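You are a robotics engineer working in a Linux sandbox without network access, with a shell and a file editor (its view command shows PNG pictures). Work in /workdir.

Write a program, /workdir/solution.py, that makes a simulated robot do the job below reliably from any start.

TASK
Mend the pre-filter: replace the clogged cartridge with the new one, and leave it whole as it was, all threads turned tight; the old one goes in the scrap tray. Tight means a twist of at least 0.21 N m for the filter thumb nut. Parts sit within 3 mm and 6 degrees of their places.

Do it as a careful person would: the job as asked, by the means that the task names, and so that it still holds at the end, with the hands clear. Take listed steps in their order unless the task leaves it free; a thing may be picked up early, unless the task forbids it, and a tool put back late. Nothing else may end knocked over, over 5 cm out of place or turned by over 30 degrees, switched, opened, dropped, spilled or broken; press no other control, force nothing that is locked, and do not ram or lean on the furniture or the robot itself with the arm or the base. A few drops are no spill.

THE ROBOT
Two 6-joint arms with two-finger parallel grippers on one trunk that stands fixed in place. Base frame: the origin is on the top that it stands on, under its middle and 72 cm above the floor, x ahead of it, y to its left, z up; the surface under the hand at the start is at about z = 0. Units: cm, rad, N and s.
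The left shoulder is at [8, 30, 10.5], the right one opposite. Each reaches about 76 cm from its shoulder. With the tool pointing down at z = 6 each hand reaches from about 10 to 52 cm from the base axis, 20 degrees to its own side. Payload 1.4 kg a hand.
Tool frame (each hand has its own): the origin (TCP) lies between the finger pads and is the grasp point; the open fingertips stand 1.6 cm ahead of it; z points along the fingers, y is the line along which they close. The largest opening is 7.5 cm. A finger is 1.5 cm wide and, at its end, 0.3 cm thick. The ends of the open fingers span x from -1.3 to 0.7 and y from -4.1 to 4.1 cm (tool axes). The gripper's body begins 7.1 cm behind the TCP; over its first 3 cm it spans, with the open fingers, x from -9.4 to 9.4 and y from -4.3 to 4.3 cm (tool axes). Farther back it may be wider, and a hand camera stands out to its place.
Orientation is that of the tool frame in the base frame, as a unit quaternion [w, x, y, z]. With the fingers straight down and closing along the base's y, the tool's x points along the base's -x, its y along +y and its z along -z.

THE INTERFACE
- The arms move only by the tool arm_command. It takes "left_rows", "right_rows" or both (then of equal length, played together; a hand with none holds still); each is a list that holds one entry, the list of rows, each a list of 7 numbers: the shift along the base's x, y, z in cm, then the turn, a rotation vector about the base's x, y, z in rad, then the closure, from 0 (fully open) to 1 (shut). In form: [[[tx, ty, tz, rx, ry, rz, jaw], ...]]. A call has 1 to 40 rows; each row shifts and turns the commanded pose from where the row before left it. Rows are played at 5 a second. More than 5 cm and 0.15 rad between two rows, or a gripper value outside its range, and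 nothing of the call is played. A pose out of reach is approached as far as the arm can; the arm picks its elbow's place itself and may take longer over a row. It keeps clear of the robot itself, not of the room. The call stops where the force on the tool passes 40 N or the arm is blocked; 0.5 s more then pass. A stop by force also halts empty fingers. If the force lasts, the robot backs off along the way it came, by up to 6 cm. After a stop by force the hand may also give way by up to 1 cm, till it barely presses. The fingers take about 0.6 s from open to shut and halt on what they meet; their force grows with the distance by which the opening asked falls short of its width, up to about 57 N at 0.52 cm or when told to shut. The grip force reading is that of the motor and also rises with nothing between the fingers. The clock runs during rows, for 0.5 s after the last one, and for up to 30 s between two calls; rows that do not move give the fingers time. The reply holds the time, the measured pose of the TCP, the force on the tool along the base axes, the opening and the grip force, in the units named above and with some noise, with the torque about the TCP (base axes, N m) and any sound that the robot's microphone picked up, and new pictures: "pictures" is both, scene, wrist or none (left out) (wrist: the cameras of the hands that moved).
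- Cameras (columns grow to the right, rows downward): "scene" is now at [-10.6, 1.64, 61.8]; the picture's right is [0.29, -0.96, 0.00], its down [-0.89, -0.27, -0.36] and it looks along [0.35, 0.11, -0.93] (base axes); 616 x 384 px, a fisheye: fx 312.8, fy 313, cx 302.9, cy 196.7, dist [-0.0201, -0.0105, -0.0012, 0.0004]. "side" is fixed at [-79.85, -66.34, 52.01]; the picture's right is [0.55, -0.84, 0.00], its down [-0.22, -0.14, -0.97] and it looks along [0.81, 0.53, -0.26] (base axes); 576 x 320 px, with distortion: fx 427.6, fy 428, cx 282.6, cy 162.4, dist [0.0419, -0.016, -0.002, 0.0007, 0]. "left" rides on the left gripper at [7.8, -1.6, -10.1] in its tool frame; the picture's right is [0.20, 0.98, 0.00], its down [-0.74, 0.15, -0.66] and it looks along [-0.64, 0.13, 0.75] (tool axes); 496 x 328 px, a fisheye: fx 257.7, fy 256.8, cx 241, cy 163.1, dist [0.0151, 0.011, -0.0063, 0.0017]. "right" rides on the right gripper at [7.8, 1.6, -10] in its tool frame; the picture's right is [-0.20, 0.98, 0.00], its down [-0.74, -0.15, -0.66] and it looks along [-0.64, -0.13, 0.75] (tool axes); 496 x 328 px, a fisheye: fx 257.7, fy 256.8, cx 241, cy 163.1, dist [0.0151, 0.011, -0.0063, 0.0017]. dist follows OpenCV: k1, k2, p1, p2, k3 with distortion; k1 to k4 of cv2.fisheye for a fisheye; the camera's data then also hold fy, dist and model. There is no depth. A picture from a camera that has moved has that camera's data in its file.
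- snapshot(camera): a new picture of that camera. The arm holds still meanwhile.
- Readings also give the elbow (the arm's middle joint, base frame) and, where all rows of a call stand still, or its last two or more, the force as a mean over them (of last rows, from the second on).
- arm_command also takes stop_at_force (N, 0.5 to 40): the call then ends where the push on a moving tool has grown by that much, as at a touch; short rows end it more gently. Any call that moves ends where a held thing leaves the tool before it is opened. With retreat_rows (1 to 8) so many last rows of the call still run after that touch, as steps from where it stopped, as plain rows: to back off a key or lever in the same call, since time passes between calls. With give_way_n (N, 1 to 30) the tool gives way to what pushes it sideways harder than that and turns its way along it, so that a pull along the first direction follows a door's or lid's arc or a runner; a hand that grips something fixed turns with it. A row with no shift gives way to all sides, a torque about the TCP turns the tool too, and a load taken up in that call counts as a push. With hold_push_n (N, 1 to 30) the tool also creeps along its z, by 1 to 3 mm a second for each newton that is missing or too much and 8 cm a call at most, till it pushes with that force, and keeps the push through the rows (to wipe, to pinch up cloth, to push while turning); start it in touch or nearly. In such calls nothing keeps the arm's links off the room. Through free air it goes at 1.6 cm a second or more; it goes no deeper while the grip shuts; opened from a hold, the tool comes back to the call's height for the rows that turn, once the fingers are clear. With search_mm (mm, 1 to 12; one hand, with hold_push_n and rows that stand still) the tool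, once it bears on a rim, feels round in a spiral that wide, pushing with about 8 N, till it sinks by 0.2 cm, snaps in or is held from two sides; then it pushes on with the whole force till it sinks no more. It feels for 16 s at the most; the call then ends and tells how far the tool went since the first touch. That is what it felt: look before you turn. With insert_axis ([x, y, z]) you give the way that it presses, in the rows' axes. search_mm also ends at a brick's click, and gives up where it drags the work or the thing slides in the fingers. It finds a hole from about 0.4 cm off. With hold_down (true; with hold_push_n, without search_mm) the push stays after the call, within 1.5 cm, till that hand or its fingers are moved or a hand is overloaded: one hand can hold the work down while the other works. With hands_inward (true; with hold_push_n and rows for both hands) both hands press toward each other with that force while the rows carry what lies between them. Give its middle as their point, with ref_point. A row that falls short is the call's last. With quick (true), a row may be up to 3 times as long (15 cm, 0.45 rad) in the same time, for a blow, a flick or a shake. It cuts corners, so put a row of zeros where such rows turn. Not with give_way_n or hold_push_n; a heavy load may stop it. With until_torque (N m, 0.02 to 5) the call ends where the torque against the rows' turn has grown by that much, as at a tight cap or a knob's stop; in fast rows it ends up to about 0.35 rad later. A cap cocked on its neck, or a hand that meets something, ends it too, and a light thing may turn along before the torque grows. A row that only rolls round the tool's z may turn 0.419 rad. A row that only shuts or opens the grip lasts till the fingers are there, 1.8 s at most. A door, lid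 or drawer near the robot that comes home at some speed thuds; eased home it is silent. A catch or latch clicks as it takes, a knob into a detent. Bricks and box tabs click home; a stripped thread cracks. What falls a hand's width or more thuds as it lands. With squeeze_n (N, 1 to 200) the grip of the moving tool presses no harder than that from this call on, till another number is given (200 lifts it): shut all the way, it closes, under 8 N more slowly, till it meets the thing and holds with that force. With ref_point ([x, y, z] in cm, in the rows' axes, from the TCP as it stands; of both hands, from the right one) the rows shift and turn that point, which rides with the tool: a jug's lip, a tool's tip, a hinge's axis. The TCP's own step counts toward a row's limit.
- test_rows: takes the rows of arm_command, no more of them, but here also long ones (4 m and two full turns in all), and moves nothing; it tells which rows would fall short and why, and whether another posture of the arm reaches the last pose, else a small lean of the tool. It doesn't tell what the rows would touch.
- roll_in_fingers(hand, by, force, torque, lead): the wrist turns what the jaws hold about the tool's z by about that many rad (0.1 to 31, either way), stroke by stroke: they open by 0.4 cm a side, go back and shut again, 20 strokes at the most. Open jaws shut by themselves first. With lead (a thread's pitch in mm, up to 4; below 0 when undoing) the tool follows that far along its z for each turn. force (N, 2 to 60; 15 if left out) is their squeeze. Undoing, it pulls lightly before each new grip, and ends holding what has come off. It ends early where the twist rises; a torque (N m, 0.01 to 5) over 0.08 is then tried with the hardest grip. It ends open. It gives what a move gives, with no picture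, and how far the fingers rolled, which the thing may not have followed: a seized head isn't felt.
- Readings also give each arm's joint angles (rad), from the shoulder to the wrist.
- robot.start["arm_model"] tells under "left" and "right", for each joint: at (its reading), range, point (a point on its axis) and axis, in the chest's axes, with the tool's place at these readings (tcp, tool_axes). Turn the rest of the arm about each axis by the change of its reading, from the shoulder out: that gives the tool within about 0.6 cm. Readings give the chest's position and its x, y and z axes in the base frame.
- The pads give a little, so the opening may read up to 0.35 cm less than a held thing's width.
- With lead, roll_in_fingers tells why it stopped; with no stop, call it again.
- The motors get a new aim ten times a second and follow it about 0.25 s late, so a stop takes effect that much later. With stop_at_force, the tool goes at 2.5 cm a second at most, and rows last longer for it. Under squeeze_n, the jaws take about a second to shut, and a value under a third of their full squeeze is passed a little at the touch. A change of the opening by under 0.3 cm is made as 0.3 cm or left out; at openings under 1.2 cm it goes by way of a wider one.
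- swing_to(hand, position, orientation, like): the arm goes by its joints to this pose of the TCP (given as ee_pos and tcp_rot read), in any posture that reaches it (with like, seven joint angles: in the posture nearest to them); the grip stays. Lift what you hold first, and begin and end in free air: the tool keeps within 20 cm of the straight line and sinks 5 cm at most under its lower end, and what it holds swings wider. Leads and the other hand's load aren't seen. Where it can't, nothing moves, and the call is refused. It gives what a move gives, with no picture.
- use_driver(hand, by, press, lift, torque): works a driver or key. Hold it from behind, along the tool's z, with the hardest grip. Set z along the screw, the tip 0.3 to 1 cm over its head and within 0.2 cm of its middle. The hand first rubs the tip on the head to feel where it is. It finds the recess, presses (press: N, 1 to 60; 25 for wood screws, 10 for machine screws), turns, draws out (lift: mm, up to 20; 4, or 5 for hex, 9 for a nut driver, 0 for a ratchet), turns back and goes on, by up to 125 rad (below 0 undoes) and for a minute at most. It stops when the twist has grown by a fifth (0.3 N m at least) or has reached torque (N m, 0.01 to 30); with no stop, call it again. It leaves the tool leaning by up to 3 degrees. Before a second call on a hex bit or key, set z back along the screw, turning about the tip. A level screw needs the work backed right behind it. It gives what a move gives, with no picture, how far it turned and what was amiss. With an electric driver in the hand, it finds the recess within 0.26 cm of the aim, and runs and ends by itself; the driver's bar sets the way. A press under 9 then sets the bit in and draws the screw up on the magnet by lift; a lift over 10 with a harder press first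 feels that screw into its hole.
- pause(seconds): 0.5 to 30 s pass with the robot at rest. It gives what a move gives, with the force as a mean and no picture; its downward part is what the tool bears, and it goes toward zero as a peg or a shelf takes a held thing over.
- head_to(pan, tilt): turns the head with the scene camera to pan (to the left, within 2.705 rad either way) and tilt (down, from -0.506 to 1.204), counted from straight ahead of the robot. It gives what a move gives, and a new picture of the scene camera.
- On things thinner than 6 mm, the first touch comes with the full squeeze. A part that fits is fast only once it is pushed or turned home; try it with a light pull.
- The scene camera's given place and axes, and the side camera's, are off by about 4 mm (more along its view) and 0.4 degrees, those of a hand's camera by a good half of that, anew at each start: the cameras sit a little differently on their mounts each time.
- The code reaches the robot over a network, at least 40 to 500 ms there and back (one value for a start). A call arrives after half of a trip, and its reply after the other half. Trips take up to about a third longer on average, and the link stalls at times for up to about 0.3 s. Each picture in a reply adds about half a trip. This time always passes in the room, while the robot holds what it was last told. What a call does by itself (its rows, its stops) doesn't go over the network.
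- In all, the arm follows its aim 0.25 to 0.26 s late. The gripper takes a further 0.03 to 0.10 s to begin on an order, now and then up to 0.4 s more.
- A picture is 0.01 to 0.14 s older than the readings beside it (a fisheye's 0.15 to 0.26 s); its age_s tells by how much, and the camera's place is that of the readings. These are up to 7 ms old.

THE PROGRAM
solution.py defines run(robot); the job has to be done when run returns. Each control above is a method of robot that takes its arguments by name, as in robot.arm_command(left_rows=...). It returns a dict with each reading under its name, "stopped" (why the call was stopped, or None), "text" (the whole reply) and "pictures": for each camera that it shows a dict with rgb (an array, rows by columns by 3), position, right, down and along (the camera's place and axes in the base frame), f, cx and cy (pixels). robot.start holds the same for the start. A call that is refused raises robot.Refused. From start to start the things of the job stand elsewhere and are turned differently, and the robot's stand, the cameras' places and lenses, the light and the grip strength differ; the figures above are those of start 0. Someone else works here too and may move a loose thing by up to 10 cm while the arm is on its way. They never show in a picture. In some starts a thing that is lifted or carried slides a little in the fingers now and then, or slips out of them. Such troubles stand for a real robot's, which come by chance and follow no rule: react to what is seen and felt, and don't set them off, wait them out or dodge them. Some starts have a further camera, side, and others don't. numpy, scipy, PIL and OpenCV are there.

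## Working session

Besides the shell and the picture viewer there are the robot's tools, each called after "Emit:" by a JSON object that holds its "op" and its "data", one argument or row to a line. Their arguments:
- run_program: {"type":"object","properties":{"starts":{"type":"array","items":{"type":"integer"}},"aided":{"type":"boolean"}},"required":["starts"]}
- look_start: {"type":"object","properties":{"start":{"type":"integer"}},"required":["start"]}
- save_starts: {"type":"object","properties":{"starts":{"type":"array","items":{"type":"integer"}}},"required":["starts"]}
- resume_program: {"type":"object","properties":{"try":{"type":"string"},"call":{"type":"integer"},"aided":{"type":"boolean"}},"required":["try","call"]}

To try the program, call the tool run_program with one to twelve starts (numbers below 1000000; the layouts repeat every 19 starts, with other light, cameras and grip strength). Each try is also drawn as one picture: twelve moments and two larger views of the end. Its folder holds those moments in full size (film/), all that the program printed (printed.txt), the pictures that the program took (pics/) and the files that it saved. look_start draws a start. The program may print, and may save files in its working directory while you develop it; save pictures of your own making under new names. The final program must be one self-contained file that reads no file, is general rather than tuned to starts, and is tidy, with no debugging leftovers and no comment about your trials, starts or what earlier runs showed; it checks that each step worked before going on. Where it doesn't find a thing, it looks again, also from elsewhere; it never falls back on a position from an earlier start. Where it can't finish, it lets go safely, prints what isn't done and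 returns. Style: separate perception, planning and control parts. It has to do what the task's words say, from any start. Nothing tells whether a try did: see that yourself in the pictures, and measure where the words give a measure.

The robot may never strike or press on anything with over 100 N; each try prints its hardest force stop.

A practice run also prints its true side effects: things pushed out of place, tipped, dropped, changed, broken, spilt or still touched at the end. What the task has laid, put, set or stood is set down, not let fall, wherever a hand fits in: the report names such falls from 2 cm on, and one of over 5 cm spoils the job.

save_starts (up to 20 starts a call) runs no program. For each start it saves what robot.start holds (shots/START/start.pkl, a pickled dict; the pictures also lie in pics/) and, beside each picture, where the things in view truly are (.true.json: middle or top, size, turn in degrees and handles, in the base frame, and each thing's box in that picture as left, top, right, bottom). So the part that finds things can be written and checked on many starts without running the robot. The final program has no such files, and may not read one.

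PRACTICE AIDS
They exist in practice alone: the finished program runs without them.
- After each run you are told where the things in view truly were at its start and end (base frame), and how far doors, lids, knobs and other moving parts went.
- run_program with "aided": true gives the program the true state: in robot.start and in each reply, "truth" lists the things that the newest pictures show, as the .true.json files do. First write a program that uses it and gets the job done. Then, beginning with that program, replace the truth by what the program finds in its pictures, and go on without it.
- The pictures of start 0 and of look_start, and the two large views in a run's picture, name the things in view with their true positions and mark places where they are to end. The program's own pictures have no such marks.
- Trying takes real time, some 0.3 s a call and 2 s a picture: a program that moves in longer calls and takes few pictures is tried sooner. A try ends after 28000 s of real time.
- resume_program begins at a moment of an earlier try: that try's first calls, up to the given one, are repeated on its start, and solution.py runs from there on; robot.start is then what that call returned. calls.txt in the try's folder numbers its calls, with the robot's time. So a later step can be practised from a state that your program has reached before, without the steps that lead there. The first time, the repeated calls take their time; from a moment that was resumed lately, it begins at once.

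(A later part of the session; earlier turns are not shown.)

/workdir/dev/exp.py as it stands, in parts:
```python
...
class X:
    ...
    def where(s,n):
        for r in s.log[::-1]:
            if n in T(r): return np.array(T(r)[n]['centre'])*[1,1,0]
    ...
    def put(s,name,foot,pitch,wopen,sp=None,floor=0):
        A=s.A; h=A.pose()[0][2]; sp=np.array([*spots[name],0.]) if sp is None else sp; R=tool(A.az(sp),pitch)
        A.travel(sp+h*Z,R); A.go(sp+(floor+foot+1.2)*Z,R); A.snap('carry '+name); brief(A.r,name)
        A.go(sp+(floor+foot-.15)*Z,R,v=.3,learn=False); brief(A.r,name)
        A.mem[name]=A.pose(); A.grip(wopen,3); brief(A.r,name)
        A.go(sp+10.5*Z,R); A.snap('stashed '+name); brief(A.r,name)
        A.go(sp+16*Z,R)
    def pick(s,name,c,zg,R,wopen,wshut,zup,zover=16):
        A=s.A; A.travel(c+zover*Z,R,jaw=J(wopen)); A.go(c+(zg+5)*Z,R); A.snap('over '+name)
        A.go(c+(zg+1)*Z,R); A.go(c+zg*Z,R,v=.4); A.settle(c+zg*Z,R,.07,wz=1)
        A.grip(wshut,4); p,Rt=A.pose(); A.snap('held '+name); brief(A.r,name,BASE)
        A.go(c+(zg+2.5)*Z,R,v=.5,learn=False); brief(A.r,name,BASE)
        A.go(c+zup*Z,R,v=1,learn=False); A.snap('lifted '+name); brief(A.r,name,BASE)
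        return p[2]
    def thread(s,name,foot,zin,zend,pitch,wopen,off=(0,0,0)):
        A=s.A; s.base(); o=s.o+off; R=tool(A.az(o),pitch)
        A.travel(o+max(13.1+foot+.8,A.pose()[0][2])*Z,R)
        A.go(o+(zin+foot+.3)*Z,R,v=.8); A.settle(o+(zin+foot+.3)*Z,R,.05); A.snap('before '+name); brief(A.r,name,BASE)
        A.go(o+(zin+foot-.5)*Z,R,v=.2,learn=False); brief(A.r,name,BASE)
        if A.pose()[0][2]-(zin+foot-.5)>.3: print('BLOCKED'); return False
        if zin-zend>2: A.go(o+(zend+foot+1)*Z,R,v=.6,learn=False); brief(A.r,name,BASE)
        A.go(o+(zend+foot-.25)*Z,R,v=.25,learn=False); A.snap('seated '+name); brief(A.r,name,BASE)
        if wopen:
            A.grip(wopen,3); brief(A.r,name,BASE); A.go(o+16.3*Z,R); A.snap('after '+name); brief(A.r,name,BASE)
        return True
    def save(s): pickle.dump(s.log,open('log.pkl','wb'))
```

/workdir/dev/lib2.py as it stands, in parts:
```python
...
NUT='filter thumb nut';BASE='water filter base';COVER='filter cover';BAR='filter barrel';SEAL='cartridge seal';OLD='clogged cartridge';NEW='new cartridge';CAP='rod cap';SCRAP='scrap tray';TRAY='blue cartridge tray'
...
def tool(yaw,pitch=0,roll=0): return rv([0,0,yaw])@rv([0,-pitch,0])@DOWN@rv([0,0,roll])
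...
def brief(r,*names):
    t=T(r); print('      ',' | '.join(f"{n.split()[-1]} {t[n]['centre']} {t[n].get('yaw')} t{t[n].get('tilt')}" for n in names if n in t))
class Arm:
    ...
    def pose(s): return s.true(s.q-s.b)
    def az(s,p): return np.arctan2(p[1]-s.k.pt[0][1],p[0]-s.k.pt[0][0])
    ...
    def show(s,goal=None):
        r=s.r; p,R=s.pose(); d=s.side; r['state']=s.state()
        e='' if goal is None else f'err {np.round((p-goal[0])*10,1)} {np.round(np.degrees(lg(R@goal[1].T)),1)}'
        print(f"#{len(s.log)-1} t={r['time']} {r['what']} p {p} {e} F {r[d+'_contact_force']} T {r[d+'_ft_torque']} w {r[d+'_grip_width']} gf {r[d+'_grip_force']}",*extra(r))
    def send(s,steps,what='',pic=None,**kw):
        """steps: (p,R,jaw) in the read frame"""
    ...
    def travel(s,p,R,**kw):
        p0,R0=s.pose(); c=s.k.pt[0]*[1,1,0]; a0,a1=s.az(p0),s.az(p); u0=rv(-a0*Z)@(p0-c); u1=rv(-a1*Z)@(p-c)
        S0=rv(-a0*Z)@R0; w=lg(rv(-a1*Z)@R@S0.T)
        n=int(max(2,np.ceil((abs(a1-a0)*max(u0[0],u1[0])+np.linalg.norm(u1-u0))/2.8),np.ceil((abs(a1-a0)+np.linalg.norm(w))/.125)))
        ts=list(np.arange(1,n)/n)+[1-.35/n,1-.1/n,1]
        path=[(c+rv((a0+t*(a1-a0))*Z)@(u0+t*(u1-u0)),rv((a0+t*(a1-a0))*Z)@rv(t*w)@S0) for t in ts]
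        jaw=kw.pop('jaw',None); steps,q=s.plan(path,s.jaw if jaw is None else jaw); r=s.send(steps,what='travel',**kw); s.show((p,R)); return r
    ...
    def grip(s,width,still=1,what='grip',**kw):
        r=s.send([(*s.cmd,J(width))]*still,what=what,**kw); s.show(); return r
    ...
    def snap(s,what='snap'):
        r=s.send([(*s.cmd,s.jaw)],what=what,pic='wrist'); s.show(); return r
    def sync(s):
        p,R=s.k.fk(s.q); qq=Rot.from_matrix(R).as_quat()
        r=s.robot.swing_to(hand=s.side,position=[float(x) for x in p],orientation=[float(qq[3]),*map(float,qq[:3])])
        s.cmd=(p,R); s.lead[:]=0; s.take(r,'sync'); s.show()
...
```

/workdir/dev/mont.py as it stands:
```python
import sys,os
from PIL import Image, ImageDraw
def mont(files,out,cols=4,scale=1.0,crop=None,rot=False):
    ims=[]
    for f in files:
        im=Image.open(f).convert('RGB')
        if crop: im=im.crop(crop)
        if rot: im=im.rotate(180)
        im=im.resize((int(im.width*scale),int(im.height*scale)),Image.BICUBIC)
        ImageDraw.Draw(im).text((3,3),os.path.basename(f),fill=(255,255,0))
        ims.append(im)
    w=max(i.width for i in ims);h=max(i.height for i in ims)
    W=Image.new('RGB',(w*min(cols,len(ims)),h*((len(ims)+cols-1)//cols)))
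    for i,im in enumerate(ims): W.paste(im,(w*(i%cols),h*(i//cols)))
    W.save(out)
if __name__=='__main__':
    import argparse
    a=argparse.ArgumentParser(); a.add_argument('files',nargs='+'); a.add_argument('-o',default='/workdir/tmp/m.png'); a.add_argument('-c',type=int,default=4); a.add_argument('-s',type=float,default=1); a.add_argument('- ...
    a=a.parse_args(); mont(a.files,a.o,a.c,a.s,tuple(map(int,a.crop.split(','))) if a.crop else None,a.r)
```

Emit:
{"op": "resume_program", "data": {
  "try": "007_start0",
  "call": 115,
  "aided": true
}}

```text
start 0: the program crashed; ended at 264 s after 25 calls; force stops 0; side effects: filter clogged is still touched; picture: runs/009_start0/film.png
truly, at the start (base frame, cm): water filter base middle [14.1, 8.5, 6.6], turned -145.0 degrees; new cartridge middle [19.8, 23.6, 3.5], turned -91.0 degrees; filter barrel middle [14.1, 8.5, 6.6], turned -145.0 degrees; filter cover middle [14.1, 8.5, 10.3], turned -145.0 degrees; filter thumb nut middle [14.1, 8.5, 11.7], turned -145.0 degrees; rod cap middle [14.1, 8.5, 13.3], turned -145.0 degrees; clogged cartridge middle [14.1, 8.5, 6.0], turned -145.0 degrees; scrap tray top [22.9, -19.2, 0.4], turned -92.0 degrees; scrap tray middle [22.9, -19.2, 1.3], turned -92.0 degrees; blue cartridge tray middle [19.8, 23.6, 1.1], turned -91.0 degrees; water filter leaflet middle [45.7, -0.5, 13.3], turned -99.0 degrees; flat batteries drawer middle [67.7, 18.8, 30.4], slid to 0.0 (shut 0.0, open 9.0); massager frame middle [22.5, -34.0, -16.2], turned -90.0 degrees; toothbrush station base middle [20.5, 23.0, -18.0], turned -90.0 degrees; spare pegs drawer middle [67.7, 9.6, 30.4], slid to 0.0 (shut 0.0, open 9.0); odds and ends drawer middle [67.7, -8.8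, 30.4], slid to 0.0 (shut 0.0, open 9.0)
truly, at the end (base frame, cm): water filter base middle [14.1, 8.5, 6.6], turned -145.0 degrees; new cartridge middle [19.8, 23.6, 3.5], turned -91.0 degrees; cartridge seal middle [12.2, 45.9, 0.6], turned -6.0 degrees; filter barrel middle [21.1, 41.8, 3.6], turned -37.0 degrees; filter cover middle [29.1, 37.8, 0.8], turned -56.0 degrees; filter thumb nut middle [30.1, 30.0, 0.6], turned -171.0 degrees; rod cap middle [30.0, 22.0, 0.9], turned -94.0 degrees; clogged cartridge middle [20.7, -13.1, 16.6], turned -147.0 degrees; scrap tray top [22.9, -19.2, 0.4], turned -92.0 degrees; scrap tray middle [22.9, -19.2, 1.3], turned -92.0 degrees; water filter leaflet middle [45.7, -0.5, 13.3], turned -99.0 degrees; massager frame middle [22.5, -34.0, -16.2], turned -90.0 degrees; lantern base middle [21.5, -7.0, -17.8], turned -90.0 degrees; odds and ends drawer middle [67.7, -8.8, 30.4], slid to 0.0 (shut 0.0, open 9.0); blue cartridge tray middle [19.8, 23.6, 1.1], turned -91.0 degrees; rechargeable battery middle [66.3, -10.5, 38.1], turned 90.0 degrees
truly, parts that move: flat batteries drawer slides from 0 (shut) to 90 (open) mm: 0 at the start, 0 to 0 on the way, 0 at the end; spare pegs drawer slides from 0 (shut) to 90 (open) mm: 0 at the start, 0 to 0 on the way, 0 at the end; odds and ends drawer slides from 0 (shut) to 90 (open) mm: 0 at the start, 0 to 0 on the way, 0 at the end; spare batteries drawer slides from 0 (shut) to 90 (open) mm: 0 at the start, 0 to 0 on the way, 0 at the end
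  1.5] [-0.3 -0.1 -0. ] F [0.2, -2.3, 2.2] T [0.05, 0.05, 0.0] w 5.98 gf 0.1
#133 t=252.2 settle p [14.07  8.6   8.05] err [-0.3  1.  -1.5] [ 0.1  0.  -0. ] F [-0.2, -2.0, 2.3] T [0.01, 0.02, 0.01] w 5.98 gf 0.0
#134 t=253.0 settle p [14.07  8.6   8.04] err [-0.3  1.  -1.6] [ 0.1  0.1 -0. ] F [0.0, 1.3, -2.5] T [-0.03, -0.01, 0.03] w 5.98 gf 0.2
#135 t=254.7 grip p [14.07  8.6   8.04]  F [-0.2, 2.0, 0.7] T [-0.02, 0.01, 0.0] w 3.42 gf 16.6
#136 t=255.5 held clogged cartridge p [14.07  8.59  8.04]  F [-0.6, 2.7, -0.9] T [-0.11, -0.01, -0.01] w 3.42 gf 15.9
       cartridge [14.1, 8.5, 6.0] -145.0 t0 | base [14.1, 8.5, 6.6] -145.0 t0
#137 t=257.4  p [14.1   8.5  10.59] err [ 0.  -0.  -1.1] [ 0.1 -0.  -0. ] F [-1.0, -1.0, -2.8] T [-0.06, -0.03, 0.01] w 3.42 gf 16.5
       cartridge [14.1, 8.5, 8.6] -145.0 t0 | base [14.1, 8.5, 6.6] -145.0 t0
#138 t=260.4  p [14.19  8.49 18.96] err [ 0.9 -0.1 -0.4] [0.3 0.2 0.1] F [-0.3, 2.2, -3.6] T [-0.02, -0.06, 0.03] w 3.42 gf 16.4
#139 t=261.2 lifted clogged cartridge p [14.17  8.54 18.96]  F [-0.8, 2.3, -3.2] T [-0.06, -0.04, -0.01] w 3.42 gf 16.0
       cartridge [14.2, 8.5, 16.9] -144.0 t1 | base [14.1, 8.5, 6.6] -145.0 t0
  near limit [1.75 1.13 0.15 0.02 1.5  2.05]
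#140 t=264.2 travel p [ 20.76 -13.22  18.83]  F [-0.5, 6.5, -4.4] T [-0.05, 0.0, -0.02] w 3.42 gf 15.9 left hand out of reach, approached as far as the arm can: row 11 (row 11: the arm would meet the other arm; short by 2.0 cm and 0.035 rad)
Traceback (most recent call last):
  File "solution.py", line 10, in run
    x.put(OLD,z-3,.45,6,x.where(SCRAP)+[-1,2,0],.4)
    ~~~~~^^^^^^^^^^^^^^^^^^^^^^^^^^^^^^^^^^^^^^^^^^
  File "/workdir/dev/exp.py", line 15, in put
    A.travel(sp+h*Z,R); A.go(sp+(floor+foot+1.2)*Z,R); A.snap('carry '+name); brief(A.r,name)
    ~~~~~~~~^^^^^^^^^^
  File "/workdir/dev/lib2.py", line 90, in travel
    jaw=kw.pop('jaw',None); steps,q=s.plan(path,s.jaw if jaw is None else jaw); r=s.send(steps,what='travel',**kw); s.show((p,R)); return r
                                                                                  ~~~~~~^^^^^^^^^^^^^^^^^^^^^^^^^^
  File "/workdir/dev/lib2.py", line 61, in send
    if short: s.show(); raise RuntimeError('short')
                        ^^^^^^^^^^^^^^^^^^^^^^^^^^^
RuntimeError: short
```

```bash
cd /workdir; tail -3 runs/009_start0/calls.txt; cat >> dev/exp.py <<'E'
def park(robot):
    B=Arm(robot,'right',[]); a=-1.2
    B.travel(np.array([6+22*np.cos(a),-30+22*np.sin(a),20]),tool(a,.35))
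E
cat > solution.py <<'E'
import sys; sys.path.insert(0,'/workdir/dev')
from exp import *
def run(robot):
    x=X(robot,f'/workdir/runs/009_start0/log.pkl'); A=x.A
    try:
        o=x.o; park(robot)
        x.put(OLD,5.04,.45,6,x.where(SCRAP)+[-1,2,0],.4)
        A.travel(o+20*Z,tool(A.az(o),.3)); A.snap('rod')
        c=x.where(NEW)
        z=x.pick(NEW,c,5.3,tool(A.az(c)-.8,.25),6,3.3,17)
        if not x.thread(NEW,z-.5,13.1,3,.25,6): return
        c=x.where(SEAL); z=x.pick(SEAL,c,1.85,tool(A.az(c)),6,3.4,15.7)
        if not x.thread(SEAL,z,13.1,9,0,6): return
        c=x.where(BAR); z=x.pick(BAR,c,6.2,tool(A.az(c),.3),7.5,5.2,20)
        if not x.thread(BAR,z,10.1,3,.3,7.5): return
        c=x.where(COVER); z=x.pick(COVER,c,2.25,tool(A.az(c)),7.5,5.3,15.9)
        if not x.thread(COVER,z,13.1,9.6,0,7.5): return
        c=x.where(NUT); z=x.pick(NUT,c,1.9,tool(A.az(c)),5,2.55,15.7)
        if not x.thread(NUT,z,13.1,11.7,0,None): return
    finally: x.save()
E
```

```text
138 260.4 s arm_command
139 261.2 s arm_command
140 264.2 s arm_command
```

Emit:
{"op": "resume_program", "data": {
  "try": "009_start0",
  "call": 139,
  "aided": true
}}

```text
start 0: the program ran to its end; ended at 360 s after 61 calls; force stops 0; side effects: filter seal is still touched; picture: runs/010_start0/film.png
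truly, at the start (base frame, cm): water filter base middle [14.1, 8.5, 6.6], turned -145.0 degrees; new cartridge middle [19.8, 23.6, 3.5], turned -91.0 degrees; filter barrel middle [14.1, 8.5, 6.6], turned -145.0 degrees; filter cover middle [14.1, 8.5, 10.3], turned -145.0 degrees; filter thumb nut middle [14.1, 8.5, 11.7], turned -145.0 degrees; rod cap middle [14.1, 8.5, 13.3], turned -145.0 degrees; clogged cartridge middle [14.1, 8.5, 6.0], turned -145.0 degrees; scrap tray top [22.9, -19.2, 0.4], turned -92.0 degrees; scrap tray middle [22.9, -19.2, 1.3], turned -92.0 degrees; blue cartridge tray middle [19.8, 23.6, 1.1], turned -91.0 degrees; water filter leaflet middle [45.7, -0.5, 13.3], turned -99.0 degrees; flat batteries drawer middle [67.7, 18.8, 30.4], slid to 0.0 (shut 0.0, open 9.0); massager frame middle [22.5, -34.0, -16.2], turned -90.0 degrees; toothbrush station base middle [20.5, 23.0, -18.0], turned -90.0 degrees; spare pegs drawer middle [67.7, 9.6, 30.4], slid to 0.0 (shut 0.0, open 9.0); odds and ends drawer middle [67.7, -8.8, 30.4], slid to 0.0 (shut 0.0, open 9.0)
truly, at the end (base frame, cm): water filter base middle [14.1, 8.5, 6.6], turned -145.0 degrees; new cartridge middle [14.1, 8.5, 6.0], turned -90.0 degrees; cartridge seal middle [14.2, 8.2, 13.7], turned -142.0 degrees; filter barrel middle [21.1, 41.8, 3.6], turned -37.0 degrees; filter cover middle [29.1, 37.8, 0.8], turned -56.0 degrees; filter thumb nut middle [30.1, 30.0, 0.6], turned -171.0 degrees; rod cap middle [30.0, 22.0, 0.9], turned -94.0 degrees; clogged cartridge middle [21.8, -17.3, 3.4], turned -146.0 degrees; scrap tray top [22.9, -19.2, 0.4], turned -92.0 degrees; blue cartridge tray middle [19.7, 23.6, 1.1], turned -91.0 degrees; scrap tray middle [22.9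, -19.2, 1.3], turned -92.0 degrees; water filter leaflet middle [45.7, -0.5, 13.3], turned -99.0 degrees; lantern base middle [21.5, -7.0, -17.8], turned -90.0 degrees; toothbrush station base middle [20.5, 23.0, -18.0], turned -90.0 degrees; massager frame middle [22.5, -34.0, -16.2], turned -90.0 degrees
truly, parts that move: flat batteries drawer slides from 0 (shut) to 90 (open) mm: 0 at the start, 0 to 0 on the way, 0 at the end; spare pegs drawer slides from 0 (shut) to 90 (open) mm: 0 at the start, 0 to 0 on the way, 0 at the end; odds and ends drawer slides from 0 (shut) to 90 (open) mm: 0 at the start, 0 to 0 on the way, 0 at the end
74  1.77] err [-0.4 -1.6 -0.8] [-0.3  0.1  0. ] F [-1.1, -1.0, -1.3] T [0.06, 0.03, 0.0] w 5.96 gf 0.0
#184 t=337.9 settle p [12.22 45.89  1.86] err [ 0.2 -0.1  0.1] [-0.  0.  0.] F [-1.2, -1.0, -1.2] T [0.0, 0.01, 0.02] w 5.96 gf 0.1
#185 t=339.5 grip p [12.28 45.91  1.88]  F [-1.1, -0.7, 0.3] T [0.01, -0.03, -0.04] w 3.52 gf 9.0
#186 t=340.4 held cartridge seal p [12.28 45.92  1.89]  F [-2.2, -1.0, -0.2] T [-0.01, -0.04, -0.05] w 3.52 gf 9.7
       seal [12.5, 45.9, 0.6] -4.0 t0 | base [14.1, 8.5, 6.6] -145.0 t0
#187 t=342.1  p [12.26 45.96  4.22] err [ 0.6  0.6 -1.3] [-0.  -0.  -0.2] F [1.0, 0.0, -2.9] T [0.05, -0.01, 0.01] w 3.52 gf 9.6
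       seal [12.5, 45.9, 2.9] -4.0 t0 | base [14.1, 8.5, 6.6] -145.0 t0
#188 t=345.5  p [12.36 45.73 15.66] err [ 1.6 -1.7 -0.4] [-0.5  0.2 -0.3] F [-1.2, -1.8, -2.9] T [0.04, 0.01, 0.0] w 3.52 gf 9.1
#189 t=346.4 lifted cartridge seal p [12.36 45.72 15.73]  F [-1.5, -2.4, -3.3] T [0.06, 0.01, -0.01] w 3.52 gf 9.6
       seal [12.6, 45.8, 14.4] -4.0 t0 | base [14.1, 8.5, 6.6] -145.0 t0
#190 t=351.9 travel p [14.01  8.26 15.8 ] err [-0.9 -2.4  0.2] [-0.6  0.1  0.2] F [0.6, 3.8, -2.4] T [0.04, -0.02, 0.03] w 3.52 gf 9.2
#191 t=352.8  p [13.94  8.48 15.14] err [-1.6 -0.2 -1.4] [0.1 0.4 0.2] F [-0.2, -0.6, 0.9] T [0.01, 0.05, 0.04] w 3.52 gf 9.5
#192 t=353.7 settle p [13.99  8.57 15.23] err [-1.1  0.7 -0.6] [0.3 0.2 0.2] F [-0.3, 1.3, -1.1] T [-0.04, 0.01, 0.0] w 3.52 gf 9.0
#193 t=354.6 settle p [14.05  8.38 15.42] err [-0.5 -1.2  1.4] [-0.2 -0.   0.2] F [-0.3, -0.1, -1.6] T [-0.01, 0.01, 0.01] w 3.52 gf 9.2
#194 t=355.4 settle p [14.07  8.33 15.41] err [-0.3 -1.7  1.3] [-0.3 -0.1  0.2] F [-0.1, -2.8, 1.0] T [0.0, 0.02, 0.06] w 3.52 gf 9.6
#195 t=356.2 settle p [14.03  8.44 15.3 ] err [-0.7 -0.6  0.1] [-0.   0.   0.2] F [-1.2, -1.4, 1.8] T [0.01, -0.03, 0.05] w 3.52 gf 9.0
#196 t=357.2 settle p [13.98  8.62 15.13] err [-1.2  1.2 -1.5] [0.4 0.2 0.2] F [-0.2, -2.3, 2.0] T [0.05, 0.01, 0.01] w 3.52 gf 9.7
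#197 t=358.0 settle p [14.05  8.62 15.15] err [-0.5  1.2 -1.3] [0.4 0.2 0.2] F [-2.1, 1.4, -2.1] T [0.01, 0.03, 0.01] w 3.52 gf 9.5
#198 t=358.8 before cartridge seal p [14.07  8.58 15.2 ]  F [-0.7, 0.9, -2.5] T [-0.01, 0.02, 0.04] w 3.52 gf 9.2
       seal [14.2, 8.4, 13.9] -142.0 t0 | base [14.1, 8.5, 6.6] -145.0 t0
#199 t=360.3  p [14.12  8.46 14.9 ] err [ 0.2 -0.4  4.2] [-0.6 -0.2  0.2] F [0.4, -3.3, 6.9] T [0.09, 0.04, 0.02] w 3.51 gf 9.1
       seal [14.2, 8.2, 13.7] -142.0 t1 | base [14.1, 8.5, 6.6] -145.0 t0
BLOCKED
```

```bash
cd /workdir; cut -c1-215 runs/010_start0/printed.txt | head -75 | sed 's/ T \[[^]]*\]//'; tail -3 runs/010_start0/calls.txt;  python3 dev/mont.py -c 4 $(ls runs/010_start0/pics/*left.png | tail -12)
```

```text
#0 t=266.4 travel p [ 13.89 -50.48  19.84] err [-0.8  0.3 -1.6] [0.1 0.4 0.1] F [0.6, -2.6, 2.5] w 7.5 gf 0.1
  near limit [1.75 1.13 0.15 0.02 1.5  2.05]
#140 t=269.7 travel p [ 21.67 -16.47  19.1 ] err [-2.3  7.3  1.4] [-1.7 -0.2 -0.3] F [-0.2, 2.3, -1.2] w 3.42 gf 15.8
#141 t=271.7  p [ 21.78 -17.17   6.06] err [-1.2  0.3 -5.8] [ 0.4  0.3 -0.3] F [0.7, -2.7, 1.4] w 3.42 gf 15.7
#142 t=272.6 carry clogged cartridge p [ 21.8  -17.22   6.05]  F [0.7, -2.1, 0.6] w 3.42 gf 17.1
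       cartridge [21.8, -17.2, 3.8] -146.0 t1
#143 t=274.0  p [ 21.83 -17.26   5.66] err [-0.7 -0.6  3.7] [-0.3  0.1 -0.1] F [1.5, -3.7, 4.1] w 3.42 gf 16.4
       cartridge [21.8, -17.3, 3.4] -146.0 t0
#144 t=275.4 grip p [ 21.9  -17.23   5.58]  F [1.5, -3.5, 1.2] w 6.01 gf 0.1
       cartridge [21.8, -17.3, 3.4] -146.0 t0
#145 t=277.0  p [ 22.1  -17.32  11.37] err [ 2.  -1.2  8.7] [-1.  -0.4  0.3] F [-2.3, 3.6, -2.0] w 6.01 gf 0.0
#146 t=277.8 stashed clogged cartridge p [ 22.06 -17.33  11.38]  F [-2.7, 3.0, -1.1] w 6.01 gf 0.0
       cartridge [21.8, -17.3, 3.4] -146.0 t0
#147 t=279.4  p [ 21.89 -17.09  16.52] err [-0.1  1.1  5.2] [-0.9 -0.1  0.2] F [-2.1, 7.2, -3.7] w 6.01 gf 0.1
#148 t=282.6 travel p [14.25  8.36 19.95] err [ 1.5 -1.4 -0.5] [0.  0.  0.3] F [1.2, -3.1, 2.1] w 6.01 gf 0.1
#149 t=283.4 rod p [14.24  8.4  19.94]  F [1.1, -2.3, 1.8] w 6.01 gf 0.0
#150 t=287.2 travel p [19.88 23.48 16.04] err [ 0.8 -1.2  0.4] [-0.2 -0.2  0.3] F [0.8, -2.4, 1.9] w 6.01 gf 0.1
#151 t=289.0  p [20.   23.47 10.36] err [ 2.  -1.3  0.6] [-0.4 -0.6  0.2] F [1.2, 0.8, 2.3] w 6.01 gf 0.2
#152 t=289.9 over new cartridge p [19.99 23.48 10.34]  F [1.3, -0.7, 2.2] w 6.01 gf 0.0
#153 t=291.5  p [19.82 23.54  6.3 ] err [ 0.2 -0.6  0. ] [ 0.1  0.2 -0.1] F [0.4, 1.3, 2.0] w 6.01 gf 0.2
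#154 t=292.7  p [19.93 23.6   5.38] err [ 1.3 -0.   0.8] [-0.1 -0.2  0.2] F [1.1, -1.7, 0.9] w 6.01 gf 0.0
#155 t=293.8 settle p [19.88 23.6   5.33] err [ 0.8 -0.   0.3] [-0.  -0.1  0.1] F [1.4, 0.5, 0.8] w 6.01 gf 0.1
#156 t=294.6 settle p [19.86 23.61  5.31] err [0.6 0.1 0.1] [ 0.  -0.1  0.1] F [1.0, -0.2, 1.4] w 6.01 gf 0.1
#157 t=296.3 grip p [19.83 23.62  5.33]  F [0.9, -1.0, 2.9] w 3.25 gf 53.8
#158 t=297.1 held new cartridge p [19.82 23.62  5.33]  F [1.3, -1.1, 2.5] w 3.25 gf 53.5
       cartridge [19.8, 23.6, 3.5] -92.0 t0 | base [14.1, 8.5, 6.6] -145.0 t0
#159 t=298.8  p [19.84 23.59  7.67] err [ 0.4 -0.1 -1.3] [ 0.  -0.1 -0. ] F [0.2, 0.8, -1.9] w 3.25 gf 53.1
       cartridge [19.8, 23.6, 5.9] -92.0 t0 | base [14.1, 8.5, 6.6] -145.0 t0
#160 t=301.9  p [19.86 23.67 16.7 ] err [ 0.6  0.7 -3. ] [0.4 0.5 0.2] F [-1.7, -1.1, -1.6] w 3.25 gf 53.3
#161 t=302.7 lifted new cartridge p [19.87 23.68 16.71]  F [-1.5, -0.4, -2.3] w 3.25 gf 53.3
       cartridge [19.8, 23.6, 14.9] -92.0 t1 | base [14.1, 8.5, 6.6] -145.0 t0
#162 t=306.4 travel p [13.87  8.64 18.59] err [-2.3  1.4 -1.4] [ 0.2  0.1 -0.2] F [-0.9, 3.3, -3.2] w 3.25 gf 53.7
#163 t=307.3  p [13.96  8.57 18.24] err [-1.4  0.7  0.1] [ 0.4  0.1 -0.1] F [-0.5, -0.4, 1.3] w 3.25 gf 52.8
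#164 t=308.1 settle p [13.98  8.53 18.13] err [-1.2  0.3 -0.9] [ 0.4  0.1 -0.1] F [0.7, -2.0, 2.6] w 3.25 gf 53.0
#165 t=309.0 settle p [14.    8.49 18.14] err [-1.  -0.1 -0.9] [ 0.3  0.1 -0. ] F [-0.8, -1.5, 0.0] w 3.25 gf 53.1
#166 t=309.8 settle p [14.05  8.51 18.14] err [-0.5  0.1 -0.9] [0.3 0.1 0.1] F [-1.3, -2.1, 0.8] w 3.25 gf 53.3
#167 t=310.7 settle p [14.06  8.51 18.14] err [-0.4  0.1 -0.9] [0.3 0.1 0.1] F [0.1, -1.4, 0.9] w 3.25 gf 53.3
#168 t=311.6 settle p [14.08  8.51 18.14] err [-0.2  0.1 -0.9] [0.3 0.1 0.2] F [-0.4, -1.6, -0.2] w 3.25 gf 53.5
#169 t=312.4 before new cartridge p [14.12  8.53 18.14]  F [-0.5, -1.7, -0.5] w 3.25 gf 53.8
       cartridge [14.1, 8.6, 16.3] -90.0 t1 | base [14.1, 8.5, 6.6] -145.0 t0
#170 t=313.9  p [14.15  8.49 17.33] err [ 0.5 -0.1 -1. ] [0.3 0.1 0.2] F [1.0, -2.5, 1.8] w 3.25 gf 53.6
       cartridge [14.1, 8.5, 15.5] -90.0 t1 | base [14.1, 8.5, 6.6] -145.0 t0
#171 t=317.6  p [14.06  8.47  8.68] err [-0.4 -0.3 -1.5] [ 0.4  0.1 -0.3] F [1.0, -0.8, 1.0] w 3.25 gf 53.1
       cartridge [14.0, 8.6, 6.9] -91.0 t1 | base [14.1, 8.5, 6.6] -145.0 t0
#172 t=319.2  p [14.09  8.44  7.8 ] err [-0.1 -0.6  2.2] [-0.2 -0.1 -0.2] F [0.0, -1.8, 5.6] w 3.25 gf 53.5
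#173 t=320.1 seated new cartridge p [14.09  8.44  7.8 ]  F [-0.2, -2.3, 4.9] w 3.25 gf 53.3
       cartridge [14.1, 8.5, 6.0] -91.0 t0 | base [14.1, 8.5, 6.6] -145.0 t0
#174 t=321.6 grip p [14.1   8.43  7.55]  F [0.4, -0.5, 1.2] w 5.96 gf 0.1
       cartridge [14.1, 8.5, 6.0] -90.0 t0 | base [14.1, 8.5, 6.6] -145.0 t0
#175 t=323.4  p [14.11  8.48 15.99] err [ 0.1 -0.2 -3.1] [0.2 0.  0.1] F [-1.6, 1.3, -2.4] w 5.96 gf 0.1
#176 t=324.2 after new cartridge p [14.08  8.56 15.99]  F [-1.6, 1.5, -3.0] w 5.96 gf 0.0
       cartridge [14.1, 8.5, 6.0] -90.0 t0 | base [14.1, 8.5, 6.6] -145.0 t0
#177 t=329.8 travel p [12.2  45.68 15.86] err [ 0.  -2.2 -1.4] [-0.2  0.1 -0.3] F [1.4, -1.1, 0.3] w 5.96 gf 0.1
#178 t=331.6  p [12.21 45.92  6.83] err [ 0.1  0.2 -0.2] [-0.1  0.1  0. ] F [0.0, 0.9, 2.0] w 5.96 gf 0.0
#179 t=332.5 over cartridge seal p [12.2  45.92  6.76]  F [-0.3, -0.4, 1.1] w 5.96 gf 0.0
#180 t=334.0  p [12.22 45.85  2.65] err [ 0.2 -0.5 -2. ] [-0.   0.  -0.1] F [-0.4, 0.4, 0.9] w 5.96 gf 0.0
#181 t=335.2  p [12.19 45.8   1.7 ] err [-0.1 -1.  -1.5] [-0.1  0.1 -0. ] F [-0.4, -0.1, 1.9] w 5.96 gf 0.0
#182 t=336.2 settle p [12.17 45.77  1.72] err [-0.3 -1.3 -1.3] [-0.2  0.1  0. ] F [0.3, 0.5, -1.4] w 5.96 gf 0.0
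#183 t=337.0 settle p [12.16 45.74  1.77] err [-0.4 -1.6 -0.8] [-0.3  0.1  0. ] F [-1.1, -1.0, -1.3] w 5.96 gf 0.0
#184 t=337.9 settle p [12.22 45.89  1.86] err [ 0.2 -0.1  0.1] [-0.  0.  0.] F [-1.2, -1.0, -1.2] w 5.96 gf 0.1
#185 t=339.5 grip p [12.28 45.91  1.88]  F [-1.1, -0.7, 0.3] w 3.52 gf 9.0
#186 t=340.4 held cartridge seal p [12.28 45.92  1.89]  F [-2.2, -1.0, -0.2] w 3.52 gf 9.7
       seal [12.5, 45.9, 0.6] -4.0 t0 | base [14.1, 8.5, 6.6] -145.0 t0
#187 t=342.1  p [12.26 45.96  4.22] err [ 0.6  0.6 -1.3] [-0.  -0.  -0.2] F [1.0, 0.0, -2.9] w 3.52 gf 9.6
       seal [12.5, 45.9, 2.9] -4.0 t0 | base [14.1, 8.5, 6.6] -145.0 t0
#188 t=345.5  p [12.36 45.73 15.66] err [ 1.6 -1.7 -0.4] [-0.5  0.2 -0.3] F [-1.2, -1.8, -2.9] w 3.52 gf 9.1
#189 t=346.4 lifted cartridge seal p [12.36 45.72 15.73]  F [-1.5, -2.4, -3.3] w 3.52 gf 9.6
       seal [12.6, 45.8, 14.4] -4.0 t0 | base [14.1, 8.5, 6.6] -145.0 t0
#190 t=351.9 travel p [14.01  8.26 15.8 ] err [-0.9 -2.4  0.2] [-0.6  0.1  0.2] F [0.6, 3.8, -2.4] w 3.52 gf 9.2
#191 t=352.8  p [13.94  8.48 15.14] err [-1.6 -0.2 -1.4] [0.1 0.4 0.2] F [-0.2, -0.6, 0.9] w 3.52 gf 9.5
#192 t=353.7 settle p [13.99  8.57 15.23] err [-1.1  0.7 -0.6] [0.3 0.2 0.2] F [-0.3, 1.3, -1.1] w 3.52 gf 9.0
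#193 t=354.6 settle p [14.05  8.38 15.42] err [-0.5 -1.2  1.4] [-0.2 -0.   0.2] F [-0.3, -0.1, -1.6] w 3.52 gf 9.2
#194 t=355.4 settle p [14.07  8.33 15.41] err [-0.3 -1.7  1.3] [-0.3 -0.1  0.2] F [-0.1, -2.8, 1.0] w 3.52 gf 9.6
#195 t=356.2 settle p [14.03  8.44 15.3 ] err [-0.7 -0.6  0.1] [-0.   0.   0.2] F [-1.2, -1.4, 1.8] w 3.52 gf 9.0
#196 t=357.2 settle p [13.98  8.62 15.13] err [-1.2  1.2 -1.5] [0.4 0.2 0.2] F [-0.2, -2.3, 2.0] w 3.52 gf 9.7
198 358.0 s arm_command
199 358.8 s arm_command
200 360.3 s arm_command
```

View /workdir/tmp/m.png

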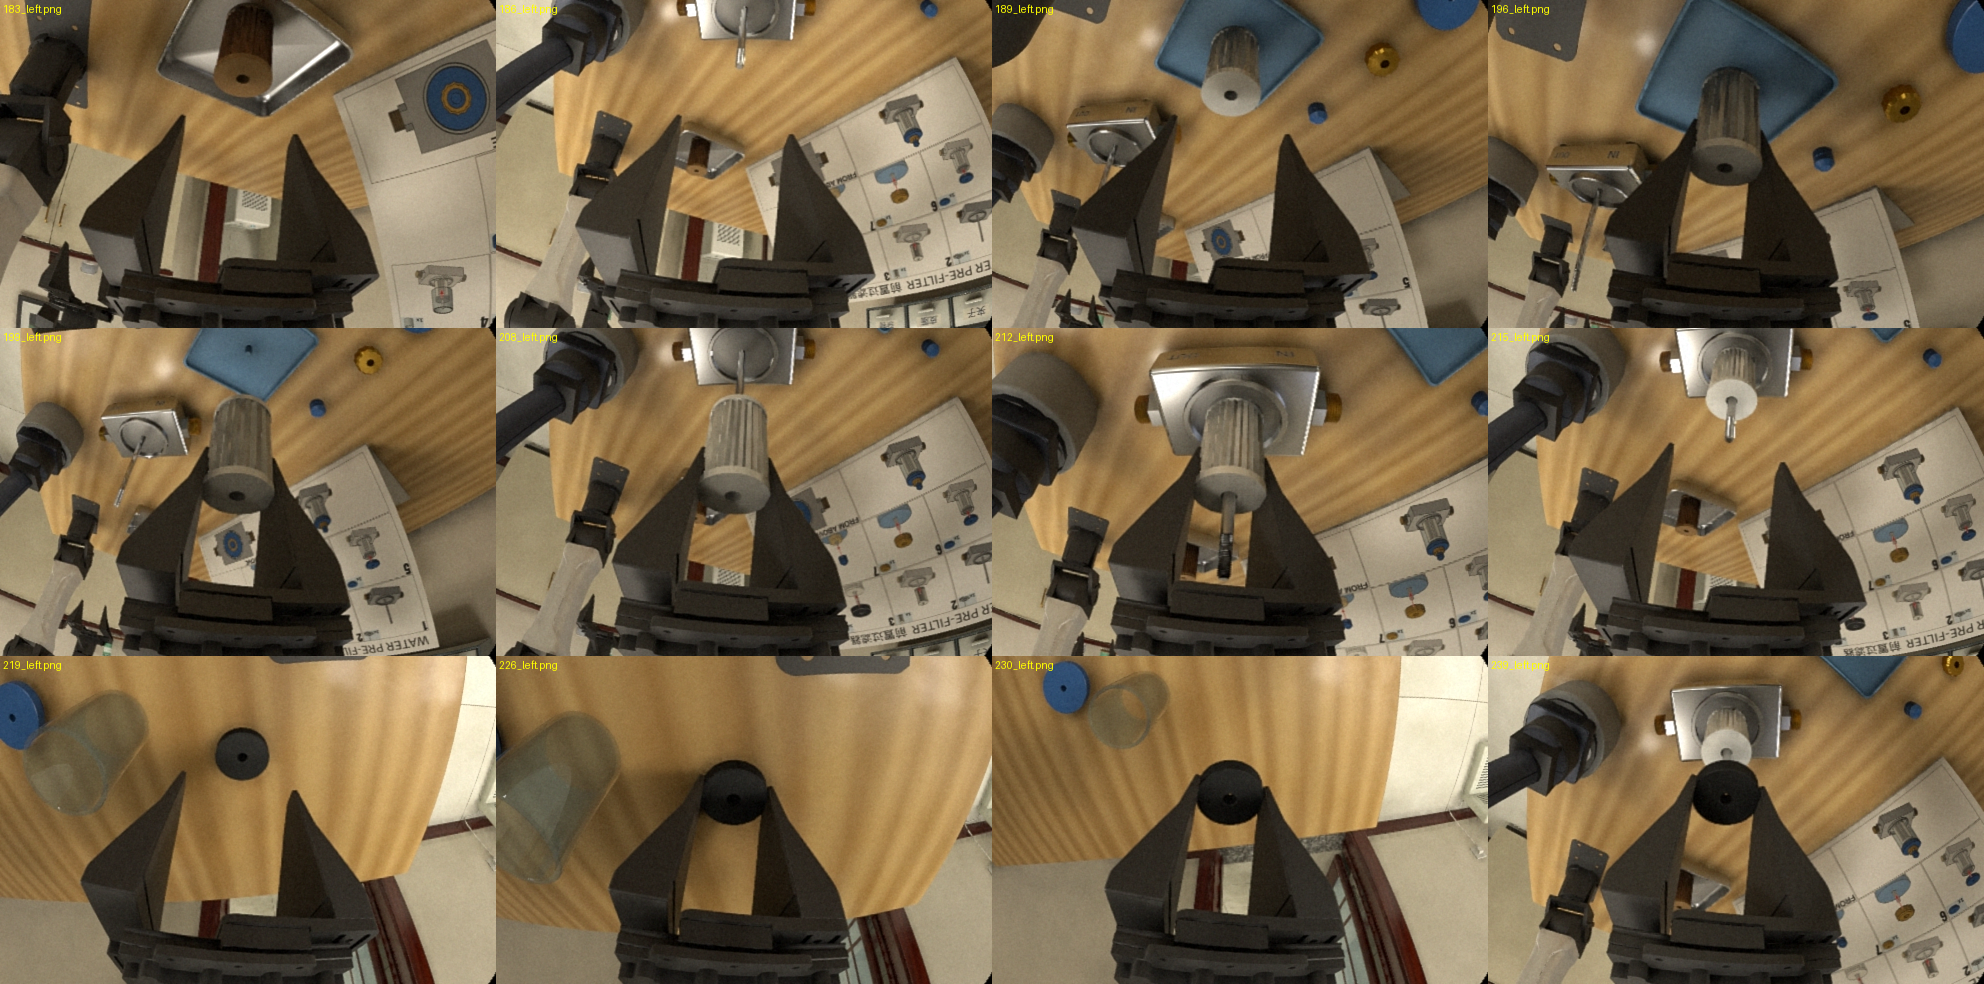

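```bash
cd /workdir; python3 - <<'E'
s=open('dev/exp.py').read()
s=s.replace("""print('BLOCKED'); return False
""","""
            print('BLOCKED')
            if not s.search(name,foot,zin): return False
            o=A.pose()[0]*[1,1,0]
""")
s=s.replace("    def save(","""    def search(s,name,foot,zin,push=4,mm=5):
        A=s.A
        A.send([(*A.cmd,A.jaw)]*3,what='search',hold_push_n=push,search_mm=mm,insert_axis=[0,0,-1]); A.show(); brief(A.r,name,BASE)
        A.sync()
        return A.pose()[0][2]<zin+foot-.15
    def save(""")
s=s.replace("A.grip(wshut,4); p,Rt","A.grip(0,6,squeeze_n=wshut); p,Rt")
open('dev/exp.py','w').write(s)
E
cat > solution.py <<'E'
import sys; sys.path.insert(0,'/workdir/dev')
from exp import *
def run(robot):
    x=X(robot,f'/workdir/runs/010_start0/log.pkl'); A=x.A
    try:
        o=x.o
        if not x.thread(SEAL,1.89,13.1,9,0,6): return
        c=x.where(BAR); z=x.pick(BAR,c,6.2,tool(A.az(c),.3),7.5,20,20)
        if not x.thread(BAR,z,10.1,3,.3,7.5): return
        c=x.where(COVER); z=x.pick(COVER,c,2.25,tool(A.az(c)),7.5,20,15.9)
        if not x.thread(COVER,z,13.1,9.6,0,7.5,(.2,.1,0)): return
        c=x.where(NUT); z=x.pick(NUT,c,1.9,tool(A.az(c)),5,20,15.7)
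        if not x.thread(NUT,z,13.1,11.7,0,None,(-.1,.2,0)): return
    finally: x.save()
E
```

```text
(no output)
```

Emit:
{"op": "resume_program", "data": {
  "try": "010_start0",
  "call": 199,
  "aided": true
}}

```text
start 0: the program ran to its end; ended at 514 s after 90 calls; force stops 0; side effects: filter nut is still touched; picture: runs/011_start0/film.png
truly, at the start (base frame, cm): water filter base middle [14.1, 8.5, 6.6], turned -145.0 degrees; new cartridge middle [19.8, 23.6, 3.5], turned -91.0 degrees; filter barrel middle [14.1, 8.5, 6.6], turned -145.0 degrees; filter cover middle [14.1, 8.5, 10.3], turned -145.0 degrees; filter thumb nut middle [14.1, 8.5, 11.7], turned -145.0 degrees; rod cap middle [14.1, 8.5, 13.3], turned -145.0 degrees; clogged cartridge middle [14.1, 8.5, 6.0], turned -145.0 degrees; scrap tray top [22.9, -19.2, 0.4], turned -92.0 degrees; scrap tray middle [22.9, -19.2, 1.3], turned -92.0 degrees; blue cartridge tray middle [19.8, 23.6, 1.1], turned -91.0 degrees; water filter leaflet middle [45.7, -0.5, 13.3], turned -99.0 degrees; flat batteries drawer middle [67.7, 18.8, 30.4], slid to 0.0 (shut 0.0, open 9.0); massager frame middle [22.5, -34.0, -16.2], turned -90.0 degrees; toothbrush station base middle [20.5, 23.0, -18.0], turned -90.0 degrees; spare pegs drawer middle [67.7, 9.6, 30.4], slid to 0.0 (shut 0.0, open 9.0); odds and ends drawer middle [67.7, -8.8, 30.4], slid to 0.0 (shut 0.0, open 9.0)
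truly, at the end (base frame, cm): water filter base middle [14.1, 8.5, 6.6], turned -145.0 degrees; new cartridge middle [14.1, 8.5, 6.0], turned -90.0 degrees; cartridge seal middle [16.5, 2.5, 0.6], turned -118.0 degrees; filter barrel middle [14.0, 8.5, 6.6], turned -145.0 degrees; filter cover middle [14.1, 8.5, 10.4], turned -142.0 degrees; filter thumb nut middle [14.1, 8.5, 12.3], turned 121.0 degrees; rod cap middle [30.0, 22.0, 0.9], turned -94.0 degrees; clogged cartridge middle [21.8, -17.3, 3.4], turned -146.0 degrees; scrap tray top [22.9, -19.2, 0.4], turned -92.0 degrees; blue cartridge tray middle [19.7, 23.6, 1.1], turned -91.0 degrees; scrap tray middle [22.9, -19.2, 1.3], turned -92.0 degrees; water filter leaflet middle [45.7, -0.5, 13.3], turned -99.0 degrees; toothbrush station base middle [20.5, 23.0, -18.0], turned -90.0 degrees; lantern base middle [21.5, -7.0, -17.8], turned -90.0 degrees; massager frame middle [22.5, -34.0, -16.2], turned -90.0 degrees
truly, parts that move: flat batteries drawer slides from 0 (shut) to 90 (open) mm: 0 at the start, 0 to 0 on the way, 0 at the end; spare pegs drawer slides from 0 (shut) to 90 (open) mm: 0 at the start, 0 to 0 on the way, 0 at the end; odds and ends drawer slides from 0 (shut) to 90 (open) mm: 0 at the start, 0 to 0 on the way, 0 at the end
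9 gf 17.1
#273 t=493.6 held filter thumb nut p [30.23 30.04  1.92]  F [-1.0, 0.0, 0.5] T [-0.01, 0.03, 0.02] w 2.9 gf 16.4
       nut [30.2, 29.9, 0.6] -170.0 t0 | base [14.1, 8.5, 6.6] -145.0 t0
#274 t=495.2  p [30.22 30.04  4.2 ] err [ 1.2  0.4 -2. ] [ 0.   0.4 -0.1] F [-0.9, 0.1, -1.8] T [0.03, -0.05, 0.01] w 2.9 gf 17.7
       nut [30.2, 29.9, 2.9] -170.0 t0 | base [14.1, 8.5, 6.6] -145.0 t0
#275 t=498.7  p [30.25 29.98 15.63] err [ 1.5 -0.2 -0.7] [ 0.   0.5 -0.2] F [-3.5, 1.3, -3.3] T [-0.03, -0.01, -0.04] w 2.9 gf 16.5
#276 t=499.5 lifted filter thumb nut p [30.24 29.98 15.65]  F [-2.7, 0.7, -3.3] T [0.01, -0.04, -0.02] w 2.9 gf 16.6
       nut [30.3, 29.9, 14.4] -170.0 t0 | base [14.1, 8.5, 6.6] -145.0 t0
#277 t=503.1 travel p [13.79  8.8  15.63] err [-2.1  1.  -1.9] [ 0.7  0.5 -0. ] F [1.6, -2.7, 1.1] T [0.0, -0.03, 0.03] w 2.9 gf 16.3
#278 t=503.9  p [13.93  8.82 15.23] err [-0.7  1.2 -0.9] [0.5 0.4 0.2] F [0.4, -3.0, 0.4] T [0.01, 0.04, 0.04] w 2.9 gf 16.3
#279 t=504.7 settle p [14.03  8.58 15.14] err [ 0.3 -1.2 -1.8] [-0.   0.2 -0. ] F [-0.5, 0.2, -1.2] T [0.05, 0.03, 0.0] w 2.9 gf 16.9
#280 t=505.6 settle p [14.03  8.58 15.2 ] err [ 0.3 -1.2 -1.2] [-0.1  0.2 -0. ] F [0.3, 1.4, -2.3] T [-0.03, 0.02, -0.04] w 2.9 gf 16.9
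#281 t=506.4 settle p [13.96  8.71 15.23] err [-0.4  0.1 -0.9] [ 0.3  0.3 -0.1] F [1.2, -0.9, -1.0] T [-0.04, 0.0, -0.02] w 2.9 gf 17.1
#282 t=507.2 settle p [13.96  8.71 15.23] err [-0.4  0.1 -0.9] [ 0.3  0.3 -0.1] F [0.5, 0.1, -1.5] T [0.01, 0.02, 0.0] w 2.9 gf 16.6
#283 t=508.1 settle p [13.99  8.61 15.24] err [-0.1 -0.9 -0.8] [-0.1  0.2 -0.1] F [0.4, -1.3, -1.1] T [0.01, 0.04, -0.08] w 2.9 gf 17.2
#284 t=508.9 settle p [13.98  8.64 15.33] err [-0.2 -0.6  0.2] [-0.3  0.1 -0.1] F [1.2, -1.1, 0.3] T [-0.05, -0.01, -0.02] w 2.9 gf 16.4
#285 t=509.8 before filter thumb nut p [13.97  8.65 15.38]  F [0.2, -1.9, -1.6] T [-0.03, 0.01, -0.04] w 2.9 gf 16.2
       nut [14.0, 8.6, 14.1] 121.0 t1 | base [14.1, 8.5, 6.6] -145.0 t0
#286 t=511.5  p [14.06  8.45 14.53] err [ 0.6 -2.5  0.2] [-0.8 -0.  -0.1] F [0.9, -1.4, 1.2] T [0.02, 0.04, -0.02] w 2.9 gf 17.2
       nut [14.1, 8.4, 13.3] 121.0 t1 | base [14.1, 8.5, 6.6] -145.0 t0
#287 t=513.1  p [14.07  8.45 13.56] err [ 0.7 -2.5  1.9] [-0.6 -0.3 -0.2] F [1.7, -2.2, 4.7] T [0.02, 0.06, -0.04] w 2.88 gf 16.5
#288 t=514.0 seated filter thumb nut p [14.06  8.46 13.55]  F [1.9, -2.8, 4.9] T [0.0, 0.11, -0.01] w 2.88 gf 17.1
       nut [14.1, 8.5, 12.3] 121.0 t0 | base [14.1, 8.5, 6.6] -145.0 t0
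```

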